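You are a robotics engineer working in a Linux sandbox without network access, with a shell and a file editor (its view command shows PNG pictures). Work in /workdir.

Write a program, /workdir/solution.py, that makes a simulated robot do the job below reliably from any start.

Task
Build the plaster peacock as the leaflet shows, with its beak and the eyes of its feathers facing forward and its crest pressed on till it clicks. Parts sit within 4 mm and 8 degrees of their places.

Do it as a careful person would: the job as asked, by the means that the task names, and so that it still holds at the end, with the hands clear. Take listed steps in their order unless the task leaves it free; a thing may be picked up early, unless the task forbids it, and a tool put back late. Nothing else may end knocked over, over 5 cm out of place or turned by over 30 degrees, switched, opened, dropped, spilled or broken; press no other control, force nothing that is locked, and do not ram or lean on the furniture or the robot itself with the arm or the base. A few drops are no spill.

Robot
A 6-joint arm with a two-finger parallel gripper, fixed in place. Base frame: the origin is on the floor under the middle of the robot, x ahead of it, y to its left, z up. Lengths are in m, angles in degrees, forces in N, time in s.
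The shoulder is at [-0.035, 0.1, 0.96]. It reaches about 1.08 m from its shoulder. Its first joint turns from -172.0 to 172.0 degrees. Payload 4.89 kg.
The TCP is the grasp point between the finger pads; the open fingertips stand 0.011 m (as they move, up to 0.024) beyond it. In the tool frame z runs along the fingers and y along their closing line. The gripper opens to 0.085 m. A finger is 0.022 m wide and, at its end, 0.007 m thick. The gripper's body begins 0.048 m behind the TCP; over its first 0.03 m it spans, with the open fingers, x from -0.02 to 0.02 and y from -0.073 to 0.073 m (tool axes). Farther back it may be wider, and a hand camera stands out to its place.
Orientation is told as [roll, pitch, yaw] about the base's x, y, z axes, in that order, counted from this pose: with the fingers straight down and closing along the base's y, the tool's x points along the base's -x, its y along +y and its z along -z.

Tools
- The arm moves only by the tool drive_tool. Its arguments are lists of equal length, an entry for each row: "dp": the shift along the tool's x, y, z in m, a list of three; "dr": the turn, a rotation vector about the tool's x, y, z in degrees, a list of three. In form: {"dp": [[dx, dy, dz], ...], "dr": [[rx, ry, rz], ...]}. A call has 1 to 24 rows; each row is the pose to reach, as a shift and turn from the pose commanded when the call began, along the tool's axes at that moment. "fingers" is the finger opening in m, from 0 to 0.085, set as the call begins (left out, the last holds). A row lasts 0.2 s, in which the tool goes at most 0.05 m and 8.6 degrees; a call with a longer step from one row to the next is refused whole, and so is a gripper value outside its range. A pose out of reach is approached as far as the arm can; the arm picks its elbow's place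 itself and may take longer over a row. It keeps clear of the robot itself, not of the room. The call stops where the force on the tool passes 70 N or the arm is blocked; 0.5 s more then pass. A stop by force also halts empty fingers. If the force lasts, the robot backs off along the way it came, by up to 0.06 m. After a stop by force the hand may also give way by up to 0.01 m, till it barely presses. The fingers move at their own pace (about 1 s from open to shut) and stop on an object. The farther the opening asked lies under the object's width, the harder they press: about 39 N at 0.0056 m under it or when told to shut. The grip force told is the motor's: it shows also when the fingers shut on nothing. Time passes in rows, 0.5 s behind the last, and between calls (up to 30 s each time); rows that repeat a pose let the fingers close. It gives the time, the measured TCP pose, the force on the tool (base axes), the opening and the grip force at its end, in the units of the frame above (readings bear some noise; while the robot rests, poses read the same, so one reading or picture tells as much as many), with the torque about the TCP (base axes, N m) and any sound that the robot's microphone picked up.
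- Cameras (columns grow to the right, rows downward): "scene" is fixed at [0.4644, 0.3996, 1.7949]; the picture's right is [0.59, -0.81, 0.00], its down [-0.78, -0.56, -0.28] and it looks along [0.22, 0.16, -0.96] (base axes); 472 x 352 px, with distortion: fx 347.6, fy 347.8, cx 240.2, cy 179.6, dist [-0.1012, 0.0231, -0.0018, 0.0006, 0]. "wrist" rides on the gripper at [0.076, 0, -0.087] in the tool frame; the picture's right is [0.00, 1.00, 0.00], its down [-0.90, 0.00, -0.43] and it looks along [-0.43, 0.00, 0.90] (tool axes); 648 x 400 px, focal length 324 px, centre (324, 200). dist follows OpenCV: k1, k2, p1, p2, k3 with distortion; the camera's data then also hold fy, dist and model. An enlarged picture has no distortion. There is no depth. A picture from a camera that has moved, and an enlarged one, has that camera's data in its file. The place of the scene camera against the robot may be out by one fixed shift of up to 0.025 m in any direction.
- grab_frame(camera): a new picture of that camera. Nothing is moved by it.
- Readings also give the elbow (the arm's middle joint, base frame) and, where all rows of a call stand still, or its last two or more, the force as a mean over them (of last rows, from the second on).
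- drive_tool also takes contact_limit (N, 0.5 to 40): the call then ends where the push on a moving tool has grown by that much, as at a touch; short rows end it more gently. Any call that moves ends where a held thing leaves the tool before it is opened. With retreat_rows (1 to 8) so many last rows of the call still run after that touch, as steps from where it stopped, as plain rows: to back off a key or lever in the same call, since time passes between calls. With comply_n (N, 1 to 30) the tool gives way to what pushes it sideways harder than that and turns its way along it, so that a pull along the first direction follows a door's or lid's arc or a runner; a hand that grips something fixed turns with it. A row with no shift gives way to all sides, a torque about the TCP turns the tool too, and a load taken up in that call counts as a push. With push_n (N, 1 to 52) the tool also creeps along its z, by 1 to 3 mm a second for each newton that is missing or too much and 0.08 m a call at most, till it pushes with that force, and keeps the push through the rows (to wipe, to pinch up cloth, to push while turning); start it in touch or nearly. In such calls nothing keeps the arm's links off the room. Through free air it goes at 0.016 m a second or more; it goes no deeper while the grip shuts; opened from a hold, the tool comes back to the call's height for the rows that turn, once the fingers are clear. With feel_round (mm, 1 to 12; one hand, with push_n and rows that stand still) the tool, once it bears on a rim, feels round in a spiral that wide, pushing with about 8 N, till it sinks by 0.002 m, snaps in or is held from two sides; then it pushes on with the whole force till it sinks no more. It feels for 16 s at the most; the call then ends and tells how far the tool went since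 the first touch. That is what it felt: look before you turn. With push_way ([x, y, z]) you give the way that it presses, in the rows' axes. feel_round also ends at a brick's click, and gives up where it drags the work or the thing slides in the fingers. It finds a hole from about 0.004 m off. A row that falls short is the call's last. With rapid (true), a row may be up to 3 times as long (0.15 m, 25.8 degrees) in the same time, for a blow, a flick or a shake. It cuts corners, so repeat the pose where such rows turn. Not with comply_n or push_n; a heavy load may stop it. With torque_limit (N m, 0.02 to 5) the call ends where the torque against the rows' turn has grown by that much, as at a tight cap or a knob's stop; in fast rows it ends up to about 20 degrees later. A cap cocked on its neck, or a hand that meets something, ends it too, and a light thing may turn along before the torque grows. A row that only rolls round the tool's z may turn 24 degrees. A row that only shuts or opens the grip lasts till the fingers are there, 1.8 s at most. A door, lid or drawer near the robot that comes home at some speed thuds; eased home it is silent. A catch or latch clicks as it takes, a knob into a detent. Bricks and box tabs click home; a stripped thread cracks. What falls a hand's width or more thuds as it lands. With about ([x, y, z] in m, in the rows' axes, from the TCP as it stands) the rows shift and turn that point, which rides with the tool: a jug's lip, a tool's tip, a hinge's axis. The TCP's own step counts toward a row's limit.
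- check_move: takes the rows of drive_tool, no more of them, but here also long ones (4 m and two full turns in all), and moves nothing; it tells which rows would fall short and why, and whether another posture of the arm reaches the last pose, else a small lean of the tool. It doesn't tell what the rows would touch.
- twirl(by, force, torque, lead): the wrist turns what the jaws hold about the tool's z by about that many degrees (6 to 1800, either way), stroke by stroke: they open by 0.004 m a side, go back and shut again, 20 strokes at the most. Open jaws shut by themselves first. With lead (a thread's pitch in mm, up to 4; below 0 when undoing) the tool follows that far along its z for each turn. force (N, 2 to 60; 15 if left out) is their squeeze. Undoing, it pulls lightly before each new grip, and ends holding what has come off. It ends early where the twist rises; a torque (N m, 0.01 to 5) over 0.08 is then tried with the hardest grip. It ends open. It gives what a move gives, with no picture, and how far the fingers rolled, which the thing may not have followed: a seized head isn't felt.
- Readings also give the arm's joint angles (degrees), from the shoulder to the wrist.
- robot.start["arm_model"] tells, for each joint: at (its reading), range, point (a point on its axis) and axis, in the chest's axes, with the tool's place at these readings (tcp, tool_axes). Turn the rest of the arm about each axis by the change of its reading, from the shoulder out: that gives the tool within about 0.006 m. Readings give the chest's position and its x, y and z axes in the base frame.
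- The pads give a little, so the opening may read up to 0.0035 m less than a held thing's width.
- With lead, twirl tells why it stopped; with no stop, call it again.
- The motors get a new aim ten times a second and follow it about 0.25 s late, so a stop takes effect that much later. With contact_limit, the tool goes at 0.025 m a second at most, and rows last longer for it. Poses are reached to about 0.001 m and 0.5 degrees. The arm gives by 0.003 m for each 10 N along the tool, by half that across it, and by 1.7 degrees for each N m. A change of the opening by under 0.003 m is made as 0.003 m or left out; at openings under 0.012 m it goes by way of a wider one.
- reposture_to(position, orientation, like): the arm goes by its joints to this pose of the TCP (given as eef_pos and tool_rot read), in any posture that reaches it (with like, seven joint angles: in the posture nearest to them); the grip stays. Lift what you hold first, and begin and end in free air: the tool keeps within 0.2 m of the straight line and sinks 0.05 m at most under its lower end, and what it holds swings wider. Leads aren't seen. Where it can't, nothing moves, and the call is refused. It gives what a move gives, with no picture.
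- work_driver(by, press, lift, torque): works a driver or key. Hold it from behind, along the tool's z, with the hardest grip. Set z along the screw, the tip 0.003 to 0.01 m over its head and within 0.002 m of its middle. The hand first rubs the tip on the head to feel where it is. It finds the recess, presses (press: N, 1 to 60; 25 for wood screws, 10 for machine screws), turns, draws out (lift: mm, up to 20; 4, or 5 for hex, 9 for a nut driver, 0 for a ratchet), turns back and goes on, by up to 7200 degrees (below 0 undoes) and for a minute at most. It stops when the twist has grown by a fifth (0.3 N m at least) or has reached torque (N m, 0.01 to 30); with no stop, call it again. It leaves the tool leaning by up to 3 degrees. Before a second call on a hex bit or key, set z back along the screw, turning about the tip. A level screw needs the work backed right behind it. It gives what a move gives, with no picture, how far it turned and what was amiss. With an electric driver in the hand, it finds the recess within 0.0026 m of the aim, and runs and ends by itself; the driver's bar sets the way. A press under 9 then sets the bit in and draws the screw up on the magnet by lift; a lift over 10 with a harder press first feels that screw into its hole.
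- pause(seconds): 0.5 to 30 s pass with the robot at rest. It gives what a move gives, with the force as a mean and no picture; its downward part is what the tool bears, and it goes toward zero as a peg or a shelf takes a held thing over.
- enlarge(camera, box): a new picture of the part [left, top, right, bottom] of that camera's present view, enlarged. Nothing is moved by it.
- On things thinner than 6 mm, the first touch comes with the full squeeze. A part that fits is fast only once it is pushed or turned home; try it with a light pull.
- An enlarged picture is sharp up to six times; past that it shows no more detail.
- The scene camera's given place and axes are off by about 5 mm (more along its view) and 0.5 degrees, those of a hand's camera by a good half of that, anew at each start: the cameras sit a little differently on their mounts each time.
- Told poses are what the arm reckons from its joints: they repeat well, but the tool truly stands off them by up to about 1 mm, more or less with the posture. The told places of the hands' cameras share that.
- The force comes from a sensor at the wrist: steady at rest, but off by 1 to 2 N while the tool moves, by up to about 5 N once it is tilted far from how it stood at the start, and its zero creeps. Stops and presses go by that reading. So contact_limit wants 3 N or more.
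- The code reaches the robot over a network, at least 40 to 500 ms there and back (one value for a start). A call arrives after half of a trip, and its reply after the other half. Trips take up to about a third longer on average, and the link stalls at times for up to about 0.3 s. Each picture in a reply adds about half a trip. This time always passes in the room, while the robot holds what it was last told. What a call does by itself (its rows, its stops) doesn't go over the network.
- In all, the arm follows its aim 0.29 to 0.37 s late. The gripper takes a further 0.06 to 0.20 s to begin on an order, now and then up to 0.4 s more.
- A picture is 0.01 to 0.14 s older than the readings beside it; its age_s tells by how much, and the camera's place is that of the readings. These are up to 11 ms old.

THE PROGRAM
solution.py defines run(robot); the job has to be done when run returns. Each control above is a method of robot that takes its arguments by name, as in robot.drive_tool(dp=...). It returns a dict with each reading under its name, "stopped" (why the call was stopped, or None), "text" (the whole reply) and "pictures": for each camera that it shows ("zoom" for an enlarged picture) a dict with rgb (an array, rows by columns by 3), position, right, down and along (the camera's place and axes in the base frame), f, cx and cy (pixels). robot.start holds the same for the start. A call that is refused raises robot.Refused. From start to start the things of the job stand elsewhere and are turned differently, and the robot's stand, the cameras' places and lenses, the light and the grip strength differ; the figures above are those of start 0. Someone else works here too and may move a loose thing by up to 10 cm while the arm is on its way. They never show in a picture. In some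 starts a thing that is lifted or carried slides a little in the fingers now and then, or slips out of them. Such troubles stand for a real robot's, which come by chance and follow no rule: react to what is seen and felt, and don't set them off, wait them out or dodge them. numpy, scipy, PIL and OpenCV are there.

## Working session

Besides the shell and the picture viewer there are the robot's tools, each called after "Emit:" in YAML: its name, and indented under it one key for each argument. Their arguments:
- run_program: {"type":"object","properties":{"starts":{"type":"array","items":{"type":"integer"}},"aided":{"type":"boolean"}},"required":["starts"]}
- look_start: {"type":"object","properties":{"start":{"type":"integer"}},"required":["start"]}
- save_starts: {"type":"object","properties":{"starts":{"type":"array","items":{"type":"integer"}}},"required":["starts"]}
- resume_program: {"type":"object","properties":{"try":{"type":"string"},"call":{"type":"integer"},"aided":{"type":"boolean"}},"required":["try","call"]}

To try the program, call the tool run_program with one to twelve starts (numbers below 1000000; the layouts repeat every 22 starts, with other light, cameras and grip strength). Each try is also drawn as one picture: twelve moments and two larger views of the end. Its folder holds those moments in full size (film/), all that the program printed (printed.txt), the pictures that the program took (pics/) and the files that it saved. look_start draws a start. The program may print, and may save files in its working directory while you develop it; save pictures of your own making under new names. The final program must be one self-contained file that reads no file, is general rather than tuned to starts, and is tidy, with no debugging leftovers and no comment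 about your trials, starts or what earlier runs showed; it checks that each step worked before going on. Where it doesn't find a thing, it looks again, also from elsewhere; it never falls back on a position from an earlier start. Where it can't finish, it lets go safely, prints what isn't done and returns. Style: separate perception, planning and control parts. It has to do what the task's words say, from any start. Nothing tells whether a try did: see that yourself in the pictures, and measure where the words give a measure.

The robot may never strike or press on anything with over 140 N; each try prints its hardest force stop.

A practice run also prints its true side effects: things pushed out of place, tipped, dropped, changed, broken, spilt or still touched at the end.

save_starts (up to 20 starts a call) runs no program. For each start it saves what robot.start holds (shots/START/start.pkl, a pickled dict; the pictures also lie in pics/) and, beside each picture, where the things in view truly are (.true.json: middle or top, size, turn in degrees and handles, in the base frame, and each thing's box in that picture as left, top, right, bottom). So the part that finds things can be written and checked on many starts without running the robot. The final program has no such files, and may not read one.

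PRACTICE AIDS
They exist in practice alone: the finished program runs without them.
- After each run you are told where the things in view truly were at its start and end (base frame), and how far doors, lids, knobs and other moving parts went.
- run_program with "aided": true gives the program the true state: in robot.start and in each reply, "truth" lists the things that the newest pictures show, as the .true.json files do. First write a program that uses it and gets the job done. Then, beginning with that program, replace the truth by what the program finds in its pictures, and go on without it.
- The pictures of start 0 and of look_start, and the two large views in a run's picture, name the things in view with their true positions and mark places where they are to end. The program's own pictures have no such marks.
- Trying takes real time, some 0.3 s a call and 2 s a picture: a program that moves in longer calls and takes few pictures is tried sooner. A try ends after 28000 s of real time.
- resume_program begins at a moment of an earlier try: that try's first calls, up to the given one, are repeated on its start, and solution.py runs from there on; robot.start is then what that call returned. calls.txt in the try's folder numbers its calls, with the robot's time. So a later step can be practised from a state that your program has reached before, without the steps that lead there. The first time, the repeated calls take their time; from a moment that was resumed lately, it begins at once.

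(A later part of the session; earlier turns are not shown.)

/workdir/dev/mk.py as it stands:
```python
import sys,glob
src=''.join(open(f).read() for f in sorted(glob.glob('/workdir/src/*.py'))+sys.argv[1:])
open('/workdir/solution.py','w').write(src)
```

Emit:
run_program:
  starts: [263,286,287,288,290,291,292,293,294,295,296,297]
  aided: true

```text
start 263: the program ran to its end; ended at 800 s after 391 calls; force stops 0; side effects: none; picture: runs/044_start263/film.png
truly, at the start (base frame, m): peacock plinth middle [0.454, 0.628, 0.788], turned -149.0 degrees; peacock body middle [0.168, 0.762, 0.761], turned -98.0 degrees; peacock neck middle [0.75, 0.269, 0.784], turned -50.0 degrees; green tail feather middle [0.307, 0.835, 0.81], turned -32.0 degrees; yellow tail feather middle [0.717, 0.499, 0.81], turned -32.0 degrees; pink tail feather middle [0.205, 0.898, 0.81], turned -32.0 degrees; purple tail feather middle [0.768, 0.467, 0.81], turned -32.0 degrees; pink tail feather middle [0.666, 0.53, 0.81], turned -32.0 degrees; yellow tail feather middle [0.358, 0.803, 0.81], turned -32.0 degrees; green tail feather middle [0.256, 0.867, 0.81], turned -32.0 degrees; peacock crest middle [0.511, 0.399, 0.749], turned 0.0 degrees
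truly, at the end (base frame, m): peacock plinth middle [0.438, 0.613, 0.788], turned -170.0 degrees; peacock body middle [0.436, 0.625, 0.784], turned -171.0 degrees; peacock neck middle [0.433, 0.642, 0.832], turned -171.0 degrees; green tail feather middle [0.36, 0.557, 0.821], turned -170.0 degrees; yellow tail feather middle [0.509, 0.583, 0.848], turned -170.0 degrees; pink tail feather middle [0.41, 0.565, 0.866], turned -170.0 degrees; purple tail feather middle [0.445, 0.572, 0.872], turned -170.0 degrees; pink tail feather middle [0.481, 0.578, 0.866], turned -170.0 degrees; yellow tail feather middle [0.381, 0.56, 0.848], turned -170.0 degrees; green tail feather middle [0.53, 0.588, 0.821], turned -170.0 degrees; peacock crest middle [0.434, 0.636, 0.879], turned -171.0 degrees
The peacock is built.

start 286: the program ran to its end; ended at 662 s after 360 calls; force stops 0; side effects: none; picture: runs/044_start286/film.png
truly, at the start (base frame, m): peacock plinth middle [0.581, 0.662, 0.788], turned -147.0 degrees; peacock body middle [0.485, 0.512, 0.761], turned -152.0 degrees; peacock neck middle [0.914, 0.383, 0.784], turned -160.0 degrees; green tail feather middle [0.363, 0.737, 0.81], turned -51.0 degrees; yellow tail feather middle [0.701, 0.405, 0.81], turned -47.0 degrees; pink tail feather middle [0.287, 0.83, 0.81], turned -51.0 degrees; purple tail feather middle [0.742, 0.361, 0.81], turned -47.0 degrees; pink tail feather middle [0.661, 0.449, 0.81], turned -47.0 degrees; yellow tail feather middle [0.401, 0.691, 0.81], turned -51.0 degrees; green tail feather middle [0.325, 0.784, 0.81], turned -51.0 degrees; peacock crest middle [0.749, 0.622, 0.749], turned 162.0 degrees; drying block middle [0.344, 0.76, 0.755],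 turned -51.0 degrees
truly, at the end (base frame, m): peacock plinth middle [0.55, 0.633, 0.788], turned -39.0 degrees; peacock body middle [0.542, 0.624, 0.784], turned -40.0 degrees; peacock neck middle [0.532, 0.611, 0.832], turned -40.0 degrees; green tail feather middle [0.509, 0.72, 0.821], turned -39.0 degrees; yellow tail feather middle [0.627, 0.625, 0.848], turned -39.0 degrees; pink tail feather middle [0.604, 0.643, 0.866], turned -39.0 degrees; purple tail feather middle [0.576, 0.666, 0.872], turned -40.0 degrees; pink tail feather middle [0.548, 0.688, 0.866], turned -39.0 degrees; yellow tail feather middle [0.526, 0.707, 0.848], turned -39.0 degrees; green tail feather middle [0.643, 0.611, 0.821], turned -39.0 degrees; peacock crest middle [0.536, 0.615, 0.879], turned 151.0 degrees
The peacock is built.

start 287: the program ran to its end; ended at 781 s after 406 calls; force stops 0; side effects: none; picture: runs/044_start287/film.png
truly, at the start (base frame, m): peacock plinth middle [0.538, 0.635, 0.788], turned 55.0 degrees; peacock body middle [0.272, 0.686, 0.761], turned -19.0 degrees; peacock neck middle [0.398, 0.479, 0.784], turned -66.0 degrees; green tail feather middle [0.375, 0.78, 0.81], turned -79.0 degrees; yellow tail feather middle [0.811, 0.42, 0.81], turned -38.0 degrees; pink tail feather middle [0.353, 0.898, 0.81], turned -79.0 degrees; purple tail feather middle [0.858, 0.383, 0.81], turned -38.0 degrees; pink tail feather middle [0.764, 0.457, 0.81], turned -38.0 degrees; yellow tail feather middle [0.386, 0.721, 0.81], turned -79.0 degrees; green tail feather middle [0.364, 0.839, 0.81], turned -79.0 degrees; peacock crest middle [0.558, 0.474, 0.749], turned 68.0 degrees
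truly, at the end (base frame, m): peacock plinth middle [0.466, 0.59, 0.788], turned -4.0 degrees; peacock body middle [0.465, 0.578, 0.784], turned -4.0 degrees; peacock neck middle [0.464, 0.561, 0.832], turned -4.0 degrees; green tail feather middle [0.383, 0.638, 0.821], turned -4.0 degrees; yellow tail feather middle [0.534, 0.628, 0.848], turned -4.0 degrees; pink tail feather middle [0.433, 0.634, 0.866], turned -4.0 degrees; purple tail feather middle [0.469, 0.632, 0.872], turned -4.0 degrees; pink tail feather middle [0.505, 0.63, 0.866], turned -4.0 degrees; yellow tail feather middle [0.404, 0.636, 0.848], turned -4.0 degrees; green tail feather middle [0.555, 0.626, 0.821], turned -4.0 degrees; peacock crest middle [0.464, 0.567, 0.879], turned -118.0 degrees
The peacock is built.

start 288: the program ran to its end; ended at 852 s after 428 calls; force stops 0; side effects: none; picture: runs/044_start288/film.png
truly, at the start (base frame, m): peacock plinth middle [0.545, 0.68, 0.788], turned -55.0 degrees; peacock body middle [0.291, 0.667, 0.761], turned -163.0 degrees; peacock neck middle [0.629, 0.406, 0.784], turned -179.0 degrees; green tail feather middle [0.361, 0.855, 0.81], turned -66.0 degrees; yellow tail feather middle [0.75, 0.45, 0.81], turned -71.0 degrees; pink tail feather middle [0.312, 0.964, 0.81], turned -66.0 degrees; purple tail feather middle [0.77, 0.393, 0.81], turned -71.0 degrees; pink tail feather middle [0.731, 0.506, 0.81], turned -71.0 degrees; yellow tail feather middle [0.386, 0.8, 0.81], turned -66.0 degrees; green tail feather middle [0.337, 0.909, 0.81], turned -66.0 degrees; peacock crest middle [0.449, 0.543, 0.749], turned -47.0 degrees
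truly, at the end (base frame, m): peacock plinth middle [0.545, 0.65, 0.788], turned -36.0 degrees; peacock body middle [0.538, 0.641, 0.784], turned -37.0 degrees; peacock neck middle [0.528, 0.628, 0.832], turned -37.0 degrees; green tail feather middle [0.5, 0.735, 0.821], turned -36.0 degrees; yellow tail feather middle [0.623, 0.646, 0.848], turned -36.0 degrees; pink tail feather middle [0.599, 0.663, 0.866], turned -36.0 degrees; purple tail feather middle [0.571, 0.684, 0.872], turned -37.0 degrees; pink tail feather middle [0.542, 0.706, 0.866], turned -36.0 degrees; yellow tail feather middle [0.518, 0.723, 0.848], turned -36.0 degrees; green tail feather middle [0.64, 0.633, 0.821], turned -36.0 degrees; peacock crest middle [0.532, 0.632, 0.879], turned 97.0 degrees
The peacock is built.

start 290: the program ran to its end; ended at 749 s after 384 calls; force stops 0; side effects: none; picture: runs/044_start290/film.png
truly, at the start (base frame, m): peacock plinth middle [0.46, 0.598, 0.788], turned 43.0 degrees; peacock body middle [0.239, 0.748, 0.761], turned -91.0 degrees; peacock neck middle [0.435, 0.383, 0.784], turned 86.0 degrees; green tail feather middle [0.381, 0.79, 0.81], turned -54.0 degrees; yellow tail feather middle [0.663, 0.366, 0.81], turned -48.0 degrees; pink tail feather middle [0.311, 0.887, 0.81], turned -54.0 degrees; purple tail feather middle [0.703, 0.321, 0.81], turned -48.0 degrees; pink tail feather middle [0.623, 0.41, 0.81], turned -48.0 degrees; yellow tail feather middle [0.417, 0.742, 0.81], turned -54.0 degrees; green tail feather middle [0.346, 0.839, 0.81], turned -54.0 degrees; peacock crest middle [0.24, 0.609, 0.749], turned 65.0 degrees
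truly, at the end (base frame, m): peacock plinth middle [0.416, 0.555, 0.788], turned 25.0 degrees; peacock body middle [0.421, 0.545, 0.784], turned 25.0 degrees; peacock neck middle [0.428, 0.53, 0.832], turned 25.0 degrees; green tail feather middle [0.32, 0.557, 0.821], turned 25.0 degrees; yellow tail feather middle [0.457, 0.621, 0.848], turned 25.0 degrees; pink tail feather middle [0.365, 0.579, 0.866], turned 25.0 degrees; purple tail feather middle [0.398, 0.593, 0.872], turned 25.0 degrees; pink tail feather middle [0.431, 0.608, 0.866], turned 25.0 degrees; yellow tail feather middle [0.339, 0.566, 0.848], turned 25.0 degrees; green tail feather middle [0.477, 0.629, 0.821], turned 25.0 degrees; peacock crest middle [0.426, 0.535, 0.879], turned -166.0 degrees
The peacock is built.

start 291: the program ran to its end; ended at 735 s after 371 calls; force stops 0; side effects: none; picture: runs/044_start291/film.png
truly, at the start (base frame, m): peacock plinth middle [0.542, 0.672, 0.788], turned -137.0 degrees; peacock body middle [0.308, 0.94, 0.761], turned -81.0 degrees; peacock neck middle [0.699, 0.357, 0.784], turned -35.0 degrees; green tail feather middle [0.289, 0.77, 0.81], turned -33.0 degrees; yellow tail feather middle [0.734, 0.465, 0.81], turned -47.0 degrees; pink tail feather middle [0.188, 0.834, 0.81], turned -33.0 degrees; purple tail feather middle [0.775, 0.422, 0.81], turned -47.0 degrees; pink tail feather middle [0.693, 0.509, 0.81], turned -47.0 degrees; yellow tail feather middle [0.339, 0.737, 0.81], turned -33.0 degrees; green tail feather middle [0.238, 0.802, 0.81], turned -33.0 degrees; peacock crest middle [0.574, 0.427, 0.749], turned -33.0 degrees
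truly, at the end (base frame, m): peacock plinth middle [0.484, 0.613, 0.788], turned -177.0 degrees; peacock body middle [0.484, 0.625, 0.784], turned -177.0 degrees; peacock neck middle [0.483, 0.642, 0.832], turned -178.0 degrees; green tail feather middle [0.573, 0.576, 0.821], turned -177.0 degrees; yellow tail feather middle [0.551, 0.575, 0.848], turned -177.0 degrees; pink tail feather middle [0.522, 0.573, 0.866], turned -177.0 degrees; purple tail feather middle [0.486, 0.571, 0.872], turned -177.0 degrees; pink tail feather middle [0.451, 0.569, 0.866], turned -177.0 degrees; yellow tail feather middle [0.421, 0.568, 0.848], turned -177.0 degrees; green tail feather middle [0.4, 0.567, 0.821], turned -177.0 degrees; peacock crest middle [0.483, 0.636, 0.879], turned 121.0 degrees
The peacock is built.

start 292: the program ran to its end; ended at 677 s after 333 calls; force stops 0; side effects: none; picture: runs/044_start292/film.png
truly, at the start (base frame, m): peacock plinth middle [0.479, 0.537, 0.788], turned -46.0 degrees; peacock body middle [0.247, 0.754, 0.761], turned -62.0 degrees; peacock neck middle [0.617, 0.444, 0.784], turned 26.0 degrees; green tail feather middle [0.531, 0.731, 0.81], turned -46.0 degrees; yellow tail feather middle [0.774, 0.512, 0.81], turned -59.0 degrees; pink tail feather middle [0.447, 0.817, 0.81], turned -46.0 degrees; purple tail feather middle [0.805, 0.46, 0.81], turned -59.0 degrees; pink tail feather middle [0.744, 0.563, 0.81], turned -59.0 degrees; yellow tail feather middle [0.573, 0.688, 0.81], turned -46.0 degrees; green tail feather middle [0.489, 0.774, 0.81], turned -46.0 degrees; peacock crest middle [0.839, 0.307, 0.749], turned 90.0 degrees
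truly, at the end (base frame, m): peacock plinth middle [0.479, 0.538, 0.788], turned -46.0 degrees; peacock body middle [0.47, 0.53, 0.784], turned -46.0 degrees; peacock neck middle [0.458, 0.518, 0.832], turned -45.0 degrees; green tail feather middle [0.449, 0.629, 0.821], turned -46.0 degrees; yellow tail feather middle [0.554, 0.521, 0.848], turned -46.0 degrees; pink tail feather middle [0.534, 0.541, 0.866], turned -46.0 degrees; purple tail feather middle [0.509, 0.567, 0.872], turned -46.0 degrees; pink tail feather middle [0.484, 0.593, 0.866], turned -46.0 degrees; yellow tail feather middle [0.463, 0.614, 0.848], turned -46.0 degrees; green tail feather middle [0.569, 0.505, 0.821], turned -46.0 degrees; peacock crest middle [0.463, 0.522, 0.879], turned -166.0 degrees
The peacock is built.

start 293: the program ran to its end; ended at 881 s after 457 calls; force stops 0; side effects: none; picture: runs/044_start293/film.png
truly, at the start (base frame, m): peacock plinth middle [0.634, 0.64, 0.788], turned -45.0 degrees; peacock body middle [0.502, 0.576, 0.761], turned 36.0 degrees; peacock neck middle [0.582, 0.797, 0.784], turned 75.0 degrees; green tail feather middle [0.42, 0.812, 0.81], turned -45.0 degrees; yellow tail feather middle [0.787, 0.405, 0.81], turned -39.0 degrees; pink tail feather middle [0.335, 0.897, 0.81], turned -45.0 degrees; purple tail feather middle [0.834, 0.368, 0.81], turned -39.0 degrees; pink tail feather middle [0.74, 0.443, 0.81], turned -39.0 degrees; yellow tail feather middle [0.462, 0.77, 0.81], turned -45.0 degrees; green tail feather middle [0.378, 0.855, 0.81], turned -45.0 degrees; peacock crest middle [0.599, 0.499, 0.749], turned -144.0 degrees; drying block middle [0.764, 0.424, 0.755], turned -39.0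 degrees
truly, at the end (base frame, m): peacock plinth middle [0.516, 0.611, 0.788], turned -25.0 degrees; peacock body middle [0.511, 0.601, 0.784], turned -26.0 degrees; peacock neck middle [0.504, 0.585, 0.832], turned -25.0 degrees; green tail feather middle [0.456, 0.686, 0.821], turned -25.0 degrees; yellow tail feather middle [0.475, 0.676, 0.848], turned -25.0 degrees; pink tail feather middle [0.501, 0.664, 0.866], turned -25.0 degrees; purple tail feather middle [0.534, 0.649, 0.872], turned -25.0 degrees; pink tail feather middle [0.566, 0.634, 0.866], turned -25.0 degrees; yellow tail feather middle [0.593, 0.621, 0.848], turned -25.0 degrees; green tail feather middle [0.612, 0.613, 0.821], turned -25.0 degrees; peacock crest middle [0.506, 0.591, 0.879], turned 146.0 degrees
The peacock is built.

start 294: the program ran to its end; ended at 798 s after 408 calls; force stops 0; side effects: none; picture: runs/044_start294/film.png
truly, at the start (base frame, m): peacock plinth middle [0.569, 0.575, 0.788], turned -54.0 degrees; peacock body middle [0.467, 0.478, 0.761], turned -139.0 degrees; peacock neck middle [0.801, 0.482, 0.749], turned 149.0 degrees; green tail feather middle [0.39, 0.739, 0.81], turned -50.0 degrees; yellow tail feather middle [0.788, 0.374, 0.81], turned -38.0 degrees; pink tail feather middle [0.312, 0.83, 0.81], turned -50.0 degrees; purple tail feather middle [0.836, 0.337, 0.81], turned -38.0 degrees; pink tail feather middle [0.741, 0.411, 0.81], turned -38.0 degrees; yellow tail feather middle [0.429, 0.693, 0.81], turned -50.0 degrees; green tail feather middle [0.351, 0.784, 0.81], turned -50.0 degrees; peacock crest middle [0.741, 0.266, 0.749], turned -104.0 degrees; drying block middle [0.765, 0.392, 0.755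], turned -38.0 degrees
truly, at the end (base frame, m): peacock plinth middle [0.572, 0.573, 0.788], turned -55.0 degrees; peacock body middle [0.562, 0.567, 0.784], turned -56.0 degrees; peacock neck middle [0.548, 0.558, 0.832], turned -56.0 degrees; green tail feather middle [0.555, 0.667, 0.821], turned -55.0 degrees; yellow tail feather middle [0.644, 0.544, 0.848], turned -55.0 degrees; pink tail feather middle [0.585, 0.627, 0.866], turned -55.0 degrees; purple tail feather middle [0.606, 0.597, 0.872], turned -55.0 degrees; pink tail feather middle [0.627, 0.569, 0.866], turned -55.0 degrees; yellow tail feather middle [0.569, 0.651, 0.848], turned -55.0 degrees; green tail feather middle [0.656, 0.527, 0.821], turned -55.0 degrees; peacock crest middle [0.553, 0.561, 0.879], turned 6.0 degrees
The peacock is built.

start 295: the program ran to its end; ended at 918 s after 424 calls; force stops 0; side effects: none; picture: runs/044_start295/film.png
truly, at the start (base frame, m): peacock plinth middle [0.521, 0.653, 0.788], turned -139.0 degrees; peacock body middle [0.43, 0.895, 0.761], turned -95.0 degrees; peacock neck middle [0.458, 0.488, 0.784], turned -100.0 degrees; green tail feather middle [0.316, 0.742, 0.81], turned -21.0 degrees; yellow tail feather middle [0.774, 0.509, 0.81], turned -17.0 degrees; pink tail feather middle [0.204, 0.784, 0.81], turned -21.0 degrees; purple tail feather middle [0.831, 0.491, 0.81], turned -17.0 degrees; pink tail feather middle [0.717, 0.527, 0.81], turned -17.0 degrees; yellow tail feather middle [0.372, 0.721, 0.81], turned -21.0 degrees; green tail feather middle [0.26, 0.763, 0.81], turned -21.0 degrees; peacock crest middle [0.518, 0.427, 0.749], turned -168.0 degrees
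truly, at the end (base frame, m): peacock plinth middle [0.52, 0.623, 0.788], turned 173.0 degrees; peacock body middle [0.521, 0.635, 0.784], turned 173.0 degrees; peacock neck middle [0.523, 0.652, 0.832], turned 174.0 degrees; green tail feather middle [0.429, 0.593, 0.821], turned 173.0 degrees; yellow tail feather middle [0.579, 0.573, 0.848], turned 173.0 degrees; pink tail feather middle [0.55, 0.577, 0.866], turned 173.0 degrees; purple tail feather middle [0.514, 0.582, 0.872], turned 174.0 degrees; pink tail feather middle [0.479, 0.586, 0.866], turned 173.0 degrees; yellow tail feather middle [0.45, 0.59, 0.848], turned 173.0 degrees; green tail feather middle [0.6, 0.571, 0.821], turned 173.0 degrees; peacock crest middle [0.523, 0.646, 0.879], turned 2.0 degrees
The peacock is built.

start 296: the program ran to its end; ended at 971 s after 436 calls; force stops 0; side effects: none; picture: runs/044_start296/film.png
truly, at the start (base frame, m): peacock plinth middle [0.532, 0.596, 0.788], turned -137.0 degrees; peacock body middle [0.416, 0.444, 0.761], turned -35.0 degrees; peacock neck middle [0.83, 0.335, 0.784], turned -78.0 degrees; green tail feather middle [0.353, 0.704, 0.81], turned -30.0 degrees; yellow tail feather middle [0.632, 0.338, 0.81], turned -54.0 degrees; pink tail feather middle [0.249, 0.765, 0.81], turned -30.0 degrees; purple tail feather middle [0.668, 0.29, 0.81], turned -54.0 degrees; pink tail feather middle [0.597, 0.387, 0.81], turned -54.0 degrees; yellow tail feather middle [0.404, 0.673, 0.81], turned -30.0 degrees; green tail feather middle [0.301, 0.734, 0.81], turned -30.0 degrees; peacock crest middle [0.656, 0.444, 0.749], turned -21.0 degrees
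truly, at the end (base frame, m): peacock plinth middle [0.546, 0.581, 0.788], turned 177.0 degrees; peacock body middle [0.546, 0.593, 0.784], turned 178.0 degrees; peacock neck middle [0.547, 0.611, 0.832], turned 178.0 degrees; green tail feather middle [0.458, 0.544, 0.821], turned 177.0 degrees; yellow tail feather middle [0.609, 0.536, 0.848], turned 177.0 degrees; pink tail feather middle [0.508, 0.542, 0.866], turned 177.0 degrees; purple tail feather middle [0.544, 0.54, 0.872], turned 177.0 degrees; pink tail feather middle [0.58, 0.537, 0.866], turned 177.0 degrees; yellow tail feather middle [0.479, 0.543, 0.848], turned 177.0 degrees; green tail feather middle [0.63, 0.536, 0.821], turned 177.0 degrees; peacock crest middle [0.547, 0.605, 0.879], turned 37.0 degrees
The peacock is built.

start 297: the program ran to its end; ended at 801 s after 406 calls; force stops 0; side effects: none; picture: runs/044_start297/film.png
truly, at the start (base frame, m): peacock plinth middle [0.491, 0.521, 0.788], turned 52.0 degrees; peacock body middle [0.678, 0.594, 0.761], turned -100.0 degrees; peacock neck middle [0.803, 0.444, 0.784], turned -161.0 degrees; green tail feather middle [0.363, 0.739, 0.81], turned -28.0 degrees; yellow tail feather middle [0.729, 0.323, 0.81], turned -42.0 degrees; pink tail feather middle [0.257, 0.795, 0.81], turned -28.0 degrees; purple tail feather middle [0.773, 0.283, 0.81], turned -42.0 degrees; pink tail feather middle [0.684, 0.363, 0.81], turned -42.0 degrees; yellow tail feather middle [0.416, 0.712, 0.81], turned -28.0 degrees; green tail feather middle [0.31, 0.767, 0.81], turned -28.0 degrees; peacock crest middle [0.587, 0.433, 0.749], turned -129.0 degrees
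truly, at the end (base frame, m): peacock plinth middle [0.506, 0.507, 0.788], turned 72.0 degrees; peacock body middle [0.517, 0.503, 0.784], turned 72.0 degrees; peacock neck middle [0.534, 0.498, 0.832], turned 72.0 degrees; green tail feather middle [0.494, 0.602, 0.821], turned 72.0 degrees; yellow tail feather middle [0.487, 0.582, 0.848], turned 72.0 degrees; pink tail feather middle [0.478, 0.554, 0.866], turned 72.0 degrees; purple tail feather middle [0.467, 0.52, 0.872], turned 72.0 degrees; pink tail feather middle [0.456, 0.486, 0.866], turned 72.0 degrees; yellow tail feather middle [0.446, 0.458, 0.848], turned 72.0 degrees; green tail feather middle [0.439, 0.438, 0.821], turned 72.0 degrees; peacock crest middle [0.528, 0.5, 0.879], turned -148.0 degrees
The peacock is built.
```

```bash
cd /workdir && ls runs/044_start286 runs/044_start286/film | head -40; grep -c . runs/044_*/debug.txt | tr '\n' ' '; grep -h "TROUBLE\|SHORT" runs/044_*/debug.txt | cut -c1-150 | head -30
```

```text
runs/044_start286:
calls.txt
debug.txt
film
film.png
log.pkl
pics
printed.txt
solution.py
states.pkl
truth.pkl
world.pkl

runs/044_start286/film:
00_0s.png
01_25s.png
02_68s.png
03_96s.png
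04_122s.png
05_159s.png
06_216s.png
07_267s.png
08_335s.png
09_418s.png
10_553s.png
11_662s.png
runs/044_start263/debug.txt:201 runs/044_start286/debug.txt:200 runs/044_start287/debug.txt:215 runs/044_start288/debug.txt:231 runs/044_start290/debug.txt:203 runs/044_start291/debug.txt:184 runs/044_start292/debug.txt:179 runs/044_start293/debug.txt:219 runs/044_start294/debug.txt:218 runs/044_start295/debug.txt:222 runs/044_start296/debug.txt:230 runs/044_start297/debug.txt:204  407 c108     SHORT line 8 [-0.8  0.1  3.4  0.   0.   0. ] [  39.3   45.1   64.8  113.2  100.  -109.6]
 760 c196     SHORT line 8 [0.9 0.1 3.  0.4 0.7 0.1] [37.4 52.2 41.7 75.4 80.9 26.9]
 842 c225     SHORT line 8 [ 0.1 -0.4  3.1  0.   0.   0. ] [38.8 45.6 52.2 79.7 80.6 27. ]
1050 c284     SHORT line 8 [ 0.4  0.   3.2 -0.  -0.5  0.6] [42.3 33.4 70.5 95.6 84.5 32.5]
1151 c312     SHORT line 8 [ 1.2 -0.1  2.3  0.   0.   0. ] [ 54.3  51.9  57.   94.3 103.9 136.5]
 272 c76     SHORT line 8 [1.1 0.1 3.8 0.  0.  0. ] [ 63.3  71.9  19.3  80.4 129.2 -73.3]
 332 c93     SHORT sweep 18 [ 0.1 -2.7 -0.1 -0.5 -0.  -0.2] [23.  66.9 17.3 63.6 55.2 55.6]
 377 c105     SHORT line 8 [ 0.9 -0.6  3.4 -0.3  0.5  0.2] [23.6 67.7 25.4 71.6 54.6 55.8]
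 478 c134     SHORT line 8 [0.6 0.7 3.3 0.  0.7 0. ] [28.  59.8 33.4 80.8 62.5 64. ]
 580 c162     SHORT line 8 [ 0.5 -0.   3.3  0.   0.   0. ] [ 59.   62.7  30.2  88.4 120.1  98.9]
 684 c190     SHORT line 8 [-0.1  0.2  3.4  0.   0.   0. ] [33.3 55.3 37.4 86.4 70.6 71.4]
 792 c218     SHORT line 8 [-0.3 -0.4  3.9  0.   0.   0. ] [ 53.1  57.   35.5  91.6 110.1 -87.6]
 875 c245     SHORT line 8 [-0.8 -0.5  3.2 -0.  -0.3  0.1] [39.2 53.3 37.4 88.4 79.6 78.6]
 972 c276     SHORT line 8 [ 0.5 -0.6  2.9  0.   0.   0. ] [ 40.8  39.8  90.9 151.8  85.7  -7.1]
1097 c309     SHORT line 8 [ 2.7  0.4  2.5 -0.   0.   0.1] [ 27.8  37.6 107.3 179.1  52.2 -42.2]
 380 c105     SHORT line 8 [-0.5 -0.2  3.2  0.   0.   0. ] [24.3 53.  48.1 96.8 80.8 62.3]
 724 c195     SHORT line 8 [ 0.7 -0.1  3.6  0.3  0.6  0.1] [36.9 58.7 30.  72.5 76.5 40.1]
 813 c223     SHORT line 8 [0.4 0.3 3.  0.  0.  0. ] [39.  52.5 40.3 77.3 76.2 40.5]
 892 c251     SHORT line 8 [1.  0.1 3.1 0.  0.  0. ] [  49.9   35.1   70.2  105.1   90.7 -125.9]
 950 c268     SHORT sweep 21 [-2.   2.   0.6 -0.1  0.  -0.3] [  56.8   51.7   45.5  102.4   98.1 -123.5]
 992 c279     SHORT line 8 [-0.6 -0.8  3.1  0.   0.   0. ] [  50.3   34.6   72.2  112.9   98.1 -126.8]
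1199 c335     SHORT line 8 [ 1.5 -0.   3.   0.   0.   0. ] [ 36.4  31.5 104.3 150.8  73.1 -47.1]
 378 c103     SHORT line 8 [1.3 0.  2.9 0.  0.  0. ] [ 66.6  55.4  48.6 118.8 103.2  42.5]
 699 c186     SHORT line 8 [-0.6 -0.6  3.6  0.   0.   0. ] [ 59.9  63.7  28.4  88.5 120.1  97.2]
 868 c242     SHORT line 8 [ 0.1 -0.2  3.2  0.   0.   0. ] [ 54.2  58.6  32.6  91.1 110.6 -89.5]
1040 c293     SHORT line 8 [-0.5 -0.5  3.5  0.   0.   0. ] [31.6 62.3 25.6 75.5 61.8 65.8]
1061 c301     SHORT sweep 17 [-0.9  0.9  2.3 -0.1 -0.3  0.2] [ 23.   50.6  53.2 102.9  99.7 -85.1]
1130 c323     SHORT line 8 [-1.2 -0.7  3.3  0.   0.   0. ] [ 47.7  56.2  34.2  91.5  99.9 -95.3]
1222 c353     SHORT line 8 [ 0.2 -0.3  3.   0.   0.   0. ] [ 41.7  41.1  87.9 149.2  85.  -11.4]
 372 c107     SHORT line 8 [-0.8 -0.6  3.4 -0.1  0.   0. ] [ 25.8  33.2  83.7 114.2  80.6  73. ]
```

View /workdir/runs/044_start286/film.png

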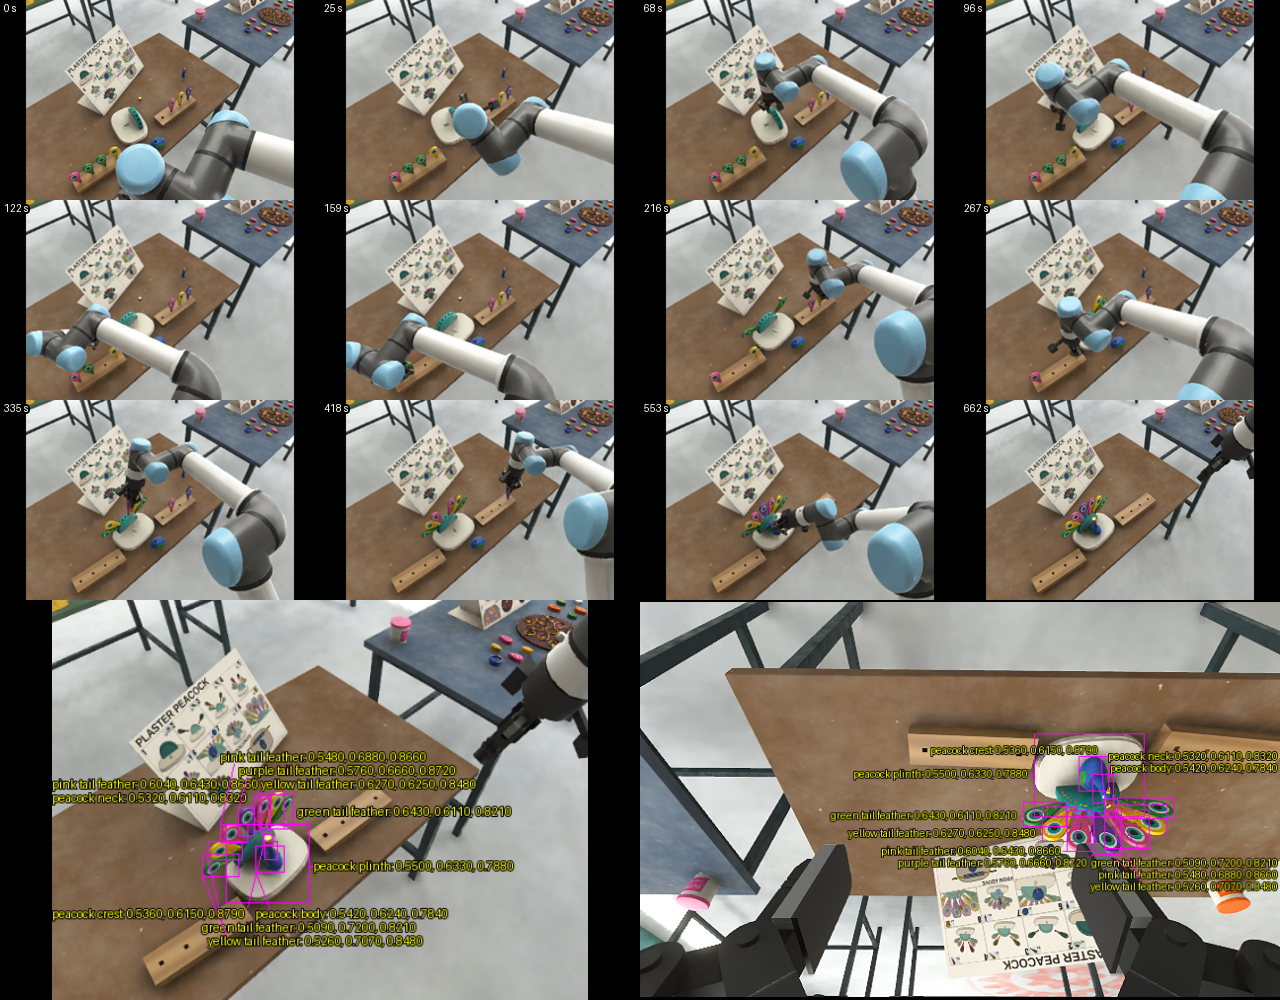

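```bash
cd /workdir && python dev/mk.py && cat > dev/lint.py <<'E'
import ast,re,collections
s=open('/workdir/solution.py').read();t=ast.parse(s)
use=collections.Counter()
for n in ast.walk(t):
    if isinstance(n,ast.Name) and isinstance(n.ctx,ast.Load): use[n.id]+=1
    if isinstance(n,ast.Attribute) and isinstance(n.ctx,ast.Load): use[n.attr]+=1
for n in ast.walk(t):
    if isinstance(n,(ast.FunctionDef,ast.ClassDef)) and not use[n.name] and not n.name.startswith('__'): print('unused def',n.name)
    if isinstance(n,ast.Attribute) and isinstance(n.ctx,ast.Store) and not use[n.attr]: print('unused attr',n.attr)
    if isinstance(n,(ast.Import,ast.ImportFrom)):
        for a in n.names:
            if not use[a.asname or a.name]: print('unused import',a.name)
    if isinstance(n,ast.FunctionDef):
        loads={x.id for x in ast.walk(n) if isinstance(x,ast.Name) and isinstance(x.ctx,ast.Load)}
        for x in ast.walk(n):
            if isinstance(x,ast.Name) and isinstance(x.ctx,ast.Store) and x.id not in loads and x.id!='_': print('unused local',n.name,x.id)
        for a in n.args.args:
            if a.arg not in loads and a.arg!='self': print('unused arg',n.name,a.arg)
for n in t.body:
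    if isinstance(n,ast.Assign):
        for x in ast.walk(n):
            if isinstance(x,ast.Name) and isinstance(x.ctx,ast.Store) and not use[x.id]: print('unused global',x.id)
import builtins
defined=set(dir(builtins))|{x.id for x in ast.walk(t) if isinstance(x,ast.Name) and isinstance(x.ctx,ast.Store)}|{x.name for x in ast.walk(t) if isinstance(x,(ast.FunctionDef,ast.ClassDef,ast.ExceptHandler))}|{x.arg for x in ast.walk(t) if isinstance(x,ast.arg)}|{(x.asname or x.name) for x in ast.walk(t) if isinstance(x,ast.alias)}
print('undefined',{x.id for x in ast.walk(t) if isinstance(x,ast.Name)}-defined)
print('long',[i+1 for i,l in enumerate(s.split('\n')) if len(l)>120],'lines',s.count('\n'))
print([l for l in s.split('\n') if re.search(r'truth|debug|TODO|open\(|start \d',l)])
E
python dev/lint.py; cp solution.py /tmp/final_044.py; cp -r src /tmp/src_044
```

```text
unused def run
undefined set()
long [] lines 2531
[]
```

Emit:
run_program:
  starts: [1002,1003,1004,1005,1006,1007,1008,1009,1010,1011]

```text
start 1002: the program ran to its end; ended at 825 s after 393 calls; force stops 0; side effects: none; picture: runs/045_start1002/film.png
truly, at the start (base frame, m): peacock plinth middle [0.543, 0.687, 0.788], turned 12.0 degrees; peacock body middle [0.45, 0.893, 0.761], turned 28.0 degrees; peacock neck middle [0.817, 0.494, 0.784], turned -109.0 degrees; green tail feather middle [0.3, 0.828, 0.81], turned -24.0 degrees; yellow tail feather middle [0.742, 0.455, 0.81], turned -46.0 degrees; pink tail feather middle [0.191, 0.878, 0.81], turned -24.0 degrees; purple tail feather middle [0.784, 0.412, 0.81], turned -46.0 degrees; pink tail feather middle [0.7, 0.498, 0.81], turned -46.0 degrees; yellow tail feather middle [0.355, 0.803, 0.81], turned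 -24.0 degrees; green tail feather middle [0.246, 0.853, 0.81], turned -24.0 degrees; peacock crest middle [0.443, 0.549, 0.749], turned -1.0 degrees
truly, at the end (base frame, m): peacock plinth middle [0.516, 0.655, 0.788], turned -27.0 degrees; peacock body middle [0.511, 0.645, 0.784], turned -27.0 degrees; peacock neck middle [0.503, 0.63, 0.832], turned -27.0 degrees; green tail feather middle [0.458, 0.731, 0.821], turned -27.0 degrees; yellow tail feather middle [0.593, 0.663, 0.848], turned -27.0 degrees; pink tail feather middle [0.567, 0.676, 0.866], turned -27.0 degrees; purple tail feather middle [0.535, 0.693, 0.872], turned -27.0 degrees; pink tail feather middle [0.503, 0.708, 0.866], turned -27.0 degrees; yellow tail feather middle [0.477, 0.722, 0.848], turned -27.0 degrees; green tail feather middle [0.612, 0.653, 0.821], turned -27.0 degrees; peacock crest middle [0.506, 0.635, 0.879], turned -59.0 degrees
The peacock is built.

start 1003: the program ran to its end; ended at 943 s after 471 calls; force stops 0; side effects: none; picture: runs/045_start1003/film.png
truly, at the start (base frame, m): peacock plinth middle [0.504, 0.593, 0.788], turned 53.0 degrees; peacock body middle [0.245, 0.672, 0.761], turned 18.0 degrees; peacock neck middle [0.75, 0.269, 0.784], turned -110.0 degrees; green tail feather middle [0.328, 0.76, 0.81], turned -66.0 degrees; yellow tail feather middle [0.672, 0.394, 0.81], turned -21.0 degrees; pink tail feather middle [0.279, 0.87, 0.81], turned -66.0 degrees; purple tail feather middle [0.728, 0.373, 0.81], turned -21.0 degrees; pink tail feather middle [0.616, 0.416, 0.81], turned -21.0 degrees; yellow tail feather middle [0.352, 0.705, 0.81], turned -66.0 degrees; green tail feather middle [0.304, 0.815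, 0.81], turned -66.0 degrees; peacock crest middle [0.902, 0.508, 0.749], turned 162.0 degrees; drying block middle [0.644, 0.405, 0.755], turned -21.0 degrees; drying block middle [0.316, 0.787, 0.755], turned -66.0 degrees
truly, at the end (base frame, m): peacock plinth middle [0.433, 0.591, 0.788], turned -1.0 degrees; peacock body middle [0.433, 0.579, 0.784], turned 0.0 degrees; peacock neck middle [0.433, 0.562, 0.832], turned 0.0 degrees; green tail feather middle [0.347, 0.634, 0.821], turned -1.0 degrees; yellow tail feather middle [0.498, 0.632, 0.848], turned -1.0 degrees; pink tail feather middle [0.397, 0.633, 0.866], turned -1.0 degrees; purple tail feather middle [0.433, 0.632, 0.872], turned -1.0 degrees; pink tail feather middle [0.469, 0.633, 0.866], turned -1.0 degrees; yellow tail feather middle [0.368, 0.633, 0.848], turned -1.0 degrees; green tail feather middle [0.52, 0.632, 0.821], turned -1.0 degrees; peacock crest middle [0.434, 0.568, 0.879], turned 177.0 degrees
Trouble: the plinth is not where it was.
The peacock is built.

start 1004: the program ran to its end; ended at 1020 s after 499 calls; force stops 0; side effects: none; picture: runs/045_start1004/film.png
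truly, at the start (base frame, m): peacock plinth middle [0.531, 0.759, 0.788], turned -43.0 degrees; peacock body middle [0.39, 0.695, 0.761], turned 78.0 degrees; peacock neck middle [0.718, 0.476, 0.784], turned -110.0 degrees; green tail feather middle [0.292, 0.847, 0.81], turned -30.0 degrees; yellow tail feather middle [0.78, 0.547, 0.81], turned -49.0 degrees; pink tail feather middle [0.188, 0.907, 0.81], turned -30.0 degrees; purple tail feather middle [0.82, 0.502, 0.81], turned -49.0 degrees; pink tail feather middle [0.74, 0.592, 0.81], turned -49.0 degrees; yellow tail feather middle [0.344, 0.818, 0.81], turned -30.0 degrees; green tail feather middle [0.24, 0.877, 0.81], turned -30.0 degrees; peacock crest middle [0.652, 0.683, 0.749], turned -8.0 degrees
truly, at the end (base frame, m): peacock plinth middle [0.546, 0.625, 0.788], turned -45.0 degrees; peacock body middle [0.538, 0.616, 0.784], turned -45.0 degrees; peacock neck middle [0.526, 0.604, 0.832], turned -44.0 degrees; green tail feather middle [0.514, 0.715, 0.821], turned -45.0 degrees; yellow tail feather middle [0.53, 0.7, 0.848], turned -45.0 degrees; pink tail feather middle [0.551, 0.68, 0.866], turned -45.0 degrees; purple tail feather middle [0.576, 0.654, 0.872], turned -45.0 degrees; pink tail feather middle [0.602, 0.629, 0.866], turned -45.0 degrees; yellow tail feather middle [0.622, 0.608, 0.848], turned -45.0 degrees; green tail feather middle [0.637, 0.593, 0.821], turned -45.0 degrees; peacock crest middle [0.531, 0.608, 0.879], turned -6.0 degrees
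The peacock is built.

start 1005: the program ran to its end; ended at 931 s after 415 calls; force stops 0; side effects: none; picture: runs/045_start1005/film.png
truly, at the start (base frame, m): peacock plinth middle [0.519, 0.586, 0.788], turned 70.0 degrees; peacock body middle [0.612, 0.397, 0.761], turned -13.0 degrees; peacock neck middle [0.562, 0.32, 0.784], turned -84.0 degrees; green tail feather middle [0.277, 0.698, 0.81], turned -78.0 degrees; yellow tail feather middle [0.753, 0.416, 0.81], turned -40.0 degrees; pink tail feather middle [0.251, 0.815, 0.81], turned -78.0 degrees; purple tail feather middle [0.8, 0.378, 0.81], turned -40.0 degrees; pink tail feather middle [0.707, 0.454, 0.81], turned -40.0 degrees; yellow tail feather middle [0.29, 0.639, 0.81], turned -78.0 degrees; green tail feather middle [0.264, 0.756, 0.81], turned -78.0 degrees; peacock crest middle [0.632, 0.265, 0.749], turned -85.0 degrees
truly, at the end (base frame, m): peacock plinth middle [0.488, 0.555, 0.788], turned 91.0 degrees; peacock body middle [0.5, 0.556, 0.784], turned 92.0 degrees; peacock neck middle [0.517, 0.557, 0.832], turned 93.0 degrees; green tail feather middle [0.446, 0.641, 0.821], turned 91.0 degrees; yellow tail feather middle [0.446, 0.62, 0.848], turned 91.0 degrees; pink tail feather middle [0.447, 0.519, 0.866], turned 91.0 degrees; purple tail feather middle [0.446, 0.554, 0.872], turned 90.0 degrees; pink tail feather middle [0.446, 0.591, 0.866], turned 91.0 degrees; yellow tail feather middle [0.447, 0.49, 0.848], turned 91.0 degrees; green tail feather middle [0.448, 0.468, 0.821], turned 91.0 degrees; peacock crest middle [0.511, 0.556, 0.879], turned -171.0 degrees
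The peacock is built.

start 1006: the program ran to its end; ended at 799 s after 401 calls; force stops 0; side effects: none; picture: runs/045_start1006/film.png
truly, at the start (base frame, m): peacock plinth middle [0.541, 0.62, 0.788], turned 55.0 degrees; peacock body middle [0.253, 0.725, 0.761], turned -165.0 degrees; peacock neck middle [0.828, 0.453, 0.784], turned 36.0 degrees; green tail feather middle [0.373, 0.788, 0.81], turned -32.0 degrees; yellow tail feather middle [0.762, 0.374, 0.81], turned -28.0 degrees; pink tail feather middle [0.271, 0.851, 0.81], turned -32.0 degrees; purple tail feather middle [0.815, 0.346, 0.81], turned -28.0 degrees; pink tail feather middle [0.709, 0.402, 0.81], turned -28.0 degrees; yellow tail feather middle [0.424, 0.757, 0.81], turned -32.0 degrees; green tail feather middle [0.322, 0.82, 0.81], turned -32.0 degrees; peacock crest middle [0.512, 0.413, 0.749], turned -75.0 degrees; drying block middle [0.348, 0.804, 0.755], turned -32.0 degrees
truly, at the end (base frame, m): peacock plinth middle [0.511, 0.562, 0.788], turned 95.0 degrees; peacock body middle [0.522, 0.563, 0.784], turned 95.0 degrees; peacock neck middle [0.54, 0.565, 0.832], turned 95.0 degrees; green tail feather middle [0.461, 0.644, 0.821], turned 95.0 degrees; yellow tail feather middle [0.463, 0.623, 0.848], turned 95.0 degrees; pink tail feather middle [0.472, 0.523, 0.866], turned 95.0 degrees; purple tail feather middle [0.47, 0.559, 0.872], turned 95.0 degrees; pink tail feather middle [0.466, 0.594, 0.866], turned 95.0 degrees; yellow tail feather middle [0.475, 0.494, 0.848], turned 95.0 degrees; green tail feather middle [0.477, 0.472, 0.821], turned 95.0 degrees; peacock crest middle [0.534, 0.564, 0.879], turned -54.0 degrees
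The peacock is built.

start 1007: the program ran to its end; ended at 752 s after 384 calls; force stops 0; side effects: none; picture: runs/045_start1007/film.png
truly, at the start (base frame, m): peacock plinth middle [0.555, 0.551, 0.788], turned 33.0 degrees; peacock body middle [0.285, 0.698, 0.761], turned 30.0 degrees; peacock neck middle [0.75, 0.522, 0.784], turned -69.0 degrees; green tail feather middle [0.406, 0.788, 0.81], turned -49.0 degrees; yellow tail feather middle [0.737, 0.344, 0.81], turned -64.0 degrees; pink tail feather middle [0.328, 0.879, 0.81], turned -49.0 degrees; purple tail feather middle [0.763, 0.29, 0.81], turned -64.0 degrees; pink tail feather middle [0.711, 0.398, 0.81], turned -64.0 degrees; yellow tail feather middle [0.445, 0.743, 0.81], turned -49.0 degrees; green tail feather middle [0.367, 0.834, 0.81], turned -49.0 degrees; peacock crest middle [0.622, 0.317, 0.749], turned 168.0 degrees
truly, at the end (base frame, m): peacock plinth middle [0.526, 0.521, 0.788], turned -7.0 degrees; peacock body middle [0.525, 0.509, 0.784], turned -7.0 degrees; peacock neck middle [0.522, 0.492, 0.832], turned -6.0 degrees; green tail feather middle [0.445, 0.573, 0.821], turned -7.0 degrees; yellow tail feather middle [0.596, 0.555, 0.848], turned -7.0 degrees; pink tail feather middle [0.567, 0.558, 0.866], turned -7.0 degrees; purple tail feather middle [0.532, 0.563, 0.872], turned -7.0 degrees; pink tail feather middle [0.495, 0.567, 0.866], turned -7.0 degrees; yellow tail feather middle [0.467, 0.57, 0.848], turned -7.0 degrees; green tail feather middle [0.617, 0.552, 0.821], turned -7.0 degrees; peacock crest middle [0.523, 0.498, 0.879], turned -48.0 degrees
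The peacock is built.

start 1008: the program ran to its end; ended at 546 s after 240 calls; force stops 0; side effects: none; picture: runs/045_start1008/film.png
truly, at the start (base frame, m): peacock plinth middle [0.565, 0.684, 0.788], turned -44.0 degrees; peacock body middle [0.378, 0.625, 0.761], turned 76.0 degrees; peacock neck middle [0.497, 0.537, 0.784], turned -110.0 degrees; green tail feather middle [0.332, 0.794, 0.81], turned -44.0 degrees; yellow tail feather middle [0.802, 0.537, 0.81], turned -14.0 degrees; pink tail feather middle [0.246, 0.878, 0.81], turned -44.0 degrees; purple tail feather middle [0.86, 0.522, 0.81], turned -14.0 degrees; pink tail feather middle [0.744, 0.552, 0.81], turned -14.0 degrees; yellow tail feather middle [0.375, 0.752, 0.81], turned -44.0 degrees; green tail feather middle [0.289, 0.836, 0.81], turned -44.0 degrees; peacock crest middle [0.588, 0.416, 0.749], turned -18.0 degrees
truly, at the end (base frame, m): peacock plinth middle [0.492, 0.64, 0.788], turned 175.0 degrees; peacock body middle [0.709, 0.406, 0.762], turned 0.0 degrees; peacock neck middle [0.497, 0.537, 0.784], turned -110.0 degrees; green tail feather middle [0.403, 0.605, 0.821], turned 175.0 degrees; yellow tail feather middle [0.554, 0.593, 0.848], turned 175.0 degrees; pink tail feather middle [0.247, 0.877, 0.81], turned -45.0 degrees; yellow tail feather middle [0.424, 0.603, 0.848], turned 175.0 degrees; green tail feather middle [0.575, 0.591, 0.821], turned 175.0 degrees; peacock crest middle [0.588, 0.416, 0.749], turned -18.0 degrees; drying block middle [0.773, 0.544, 0.755], turned -14.0 degrees; leaflet middle [0.723, 0.956, 0.873], turned -55.0 degrees; drying block middle [0.311, 0.813, 0.755], turned -45.0 degrees
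Trouble: the plinth is not where it was.
Trouble: the plinth is not to be seen.
Trouble: the plinth is not to be seen.
Trouble: the plinth is not to be seen.
Trouble: the plinth is not to be seen.
Trouble: the plinth is not to be seen.
Trouble: the plinth is not to be seen.
Trouble: the plinth is not to be seen.
Trouble: the plinth is not to be seen.
Trouble: the plinth is not to be seen.
Trouble: the plinth is not to be seen.
Trouble: the plinth is not to be seen.
Trouble: the plinth is not to be seen.
Trouble: the plinth is not to be seen.
Trouble: the plinth is not to be seen.
Not done: pink feather, purple feather, body, neck, crest.

start 1009: the program ran to its end; ended at 776 s after 383 calls; force stops 0; side effects: none; picture: runs/045_start1009/film.png
truly, at the start (base frame, m): peacock plinth middle [0.619, 0.511, 0.788], turned -127.0 degrees; peacock body middle [0.507, 0.368, 0.761], turned 3.0 degrees; peacock neck middle [0.393, 0.427, 0.784], turned 3.0 degrees; green tail feather middle [0.392, 0.713, 0.81], turned -62.0 degrees; yellow tail feather middle [0.735, 0.233, 0.81], turned -35.0 degrees; pink tail feather middle [0.335, 0.818, 0.81], turned -62.0 degrees; purple tail feather middle [0.785, 0.199, 0.81], turned -35.0 degrees; pink tail feather middle [0.686, 0.268, 0.81], turned -35.0 degrees; yellow tail feather middle [0.42, 0.66, 0.81], turned -62.0 degrees; green tail feather middle [0.363, 0.765, 0.81], turned -62.0 degrees; peacock crest middle [0.785, 0.51, 0.749], turned -41.0 degrees
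truly, at the end (base frame, m): peacock plinth middle [0.559, 0.511, 0.788], turned -177.0 degrees; peacock body middle [0.559, 0.523, 0.784], turned -177.0 degrees; peacock neck middle [0.558, 0.54, 0.832], turned -177.0 degrees; green tail feather middle [0.648, 0.475, 0.821], turned -177.0 degrees; yellow tail feather middle [0.626, 0.473, 0.848], turned -177.0 degrees; pink tail feather middle [0.597, 0.471, 0.866], turned -177.0 degrees; purple tail feather middle [0.561, 0.469, 0.872], turned -178.0 degrees; pink tail feather middle [0.526, 0.467, 0.866], turned -177.0 degrees; yellow tail feather middle [0.497, 0.465, 0.848], turned -177.0 degrees; green tail feather middle [0.475, 0.463, 0.821], turned -177.0 degrees; peacock crest middle [0.558, 0.534, 0.879], turned 7.0 degrees
The peacock is built.

start 1010: the program ran to its end; ended at 857 s after 426 calls; force stops 0; side effects: none; picture: runs/045_start1010/film.png
truly, at the start (base frame, m): peacock plinth middle [0.54, 0.655, 0.788], turned 52.0 degrees; peacock body middle [0.507, 0.849, 0.761], turned -171.0 degrees; peacock neck middle [0.505, 0.48, 0.784], turned -160.0 degrees; green tail feather middle [0.346, 0.827, 0.81], turned -26.0 degrees; yellow tail feather middle [0.761, 0.462, 0.81], turned -45.0 degrees; pink tail feather middle [0.238, 0.88, 0.81], turned -26.0 degrees; purple tail feather middle [0.803, 0.42, 0.81], turned -45.0 degrees; pink tail feather middle [0.718, 0.504, 0.81], turned -45.0 degrees; yellow tail feather middle [0.4, 0.801, 0.81], turned -26.0 degrees; green tail feather middle [0.292, 0.853, 0.81], turned -26.0 degrees; peacock crest middle [0.715, 0.37, 0.749], turned 147.0 degrees
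truly, at the end (base frame, m): peacock plinth middle [0.465, 0.614, 0.788], turned 102.0 degrees; peacock body middle [0.476, 0.617, 0.784], turned 103.0 degrees; peacock neck middle [0.493, 0.621, 0.832], turned 104.0 degrees; green tail feather middle [0.443, 0.521, 0.821], turned 102.0 degrees; yellow tail feather middle [0.438, 0.542, 0.848], turned 102.0 degrees; pink tail feather middle [0.432, 0.57, 0.866], turned 102.0 degrees; purple tail feather middle [0.424, 0.606, 0.872], turned 103.0 degrees; pink tail feather middle [0.417, 0.64, 0.866], turned 102.0 degrees; yellow tail feather middle [0.411, 0.669, 0.848], turned 102.0 degrees; green tail feather middle [0.406, 0.69, 0.821], turned 102.0 degrees; peacock crest middle [0.487, 0.62, 0.879], turned -109.0 degrees
The peacock is built.

start 1011: the program ran to its end; ended at 831 s after 383 calls; force stops 0; side effects: none; picture: runs/045_start1011/film.png
truly, at the start (base frame, m): peacock plinth middle [0.454, 0.628, 0.788], turned -149.0 degrees; peacock body middle [0.169, 0.762, 0.761], turned -98.0 degrees; peacock neck middle [0.75, 0.268, 0.784], turned -50.0 degrees; green tail feather middle [0.307, 0.835, 0.81], turned -32.0 degrees; yellow tail feather middle [0.717, 0.498, 0.81], turned -32.0 degrees; pink tail feather middle [0.205, 0.898, 0.81], turned -32.0 degrees; purple tail feather middle [0.768, 0.467, 0.81], turned -32.0 degrees; pink tail feather middle [0.666, 0.53, 0.81], turned -32.0 degrees; yellow tail feather middle [0.358, 0.803, 0.81], turned -32.0 degrees; green tail feather middle [0.256, 0.866, 0.81], turned -32.0 degrees; peacock crest middle [0.511, 0.398, 0.749], turned 0.0 degrees
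truly, at the end (base frame, m): peacock plinth middle [0.44, 0.614, 0.788], turned -169.0 degrees; peacock body middle [0.438, 0.625, 0.784], turned -169.0 degrees; peacock neck middle [0.434, 0.642, 0.832], turned -170.0 degrees; green tail feather middle [0.362, 0.557, 0.821], turned -169.0 degrees; yellow tail feather middle [0.511, 0.584, 0.848], turned -169.0 degrees; pink tail feather middle [0.412, 0.566, 0.866], turned -169.0 degrees; purple tail feather middle [0.448, 0.57, 0.872], turned -170.0 degrees; pink tail feather middle [0.483, 0.579, 0.866], turned -169.0 degrees; yellow tail feather middle [0.383, 0.561, 0.848], turned -169.0 degrees; green tail feather middle [0.532, 0.589, 0.821], turned -169.0 degrees; peacock crest middle [0.435, 0.636, 0.879], turned -97.0 degrees
The body has been moved.
The peacock is built.
```

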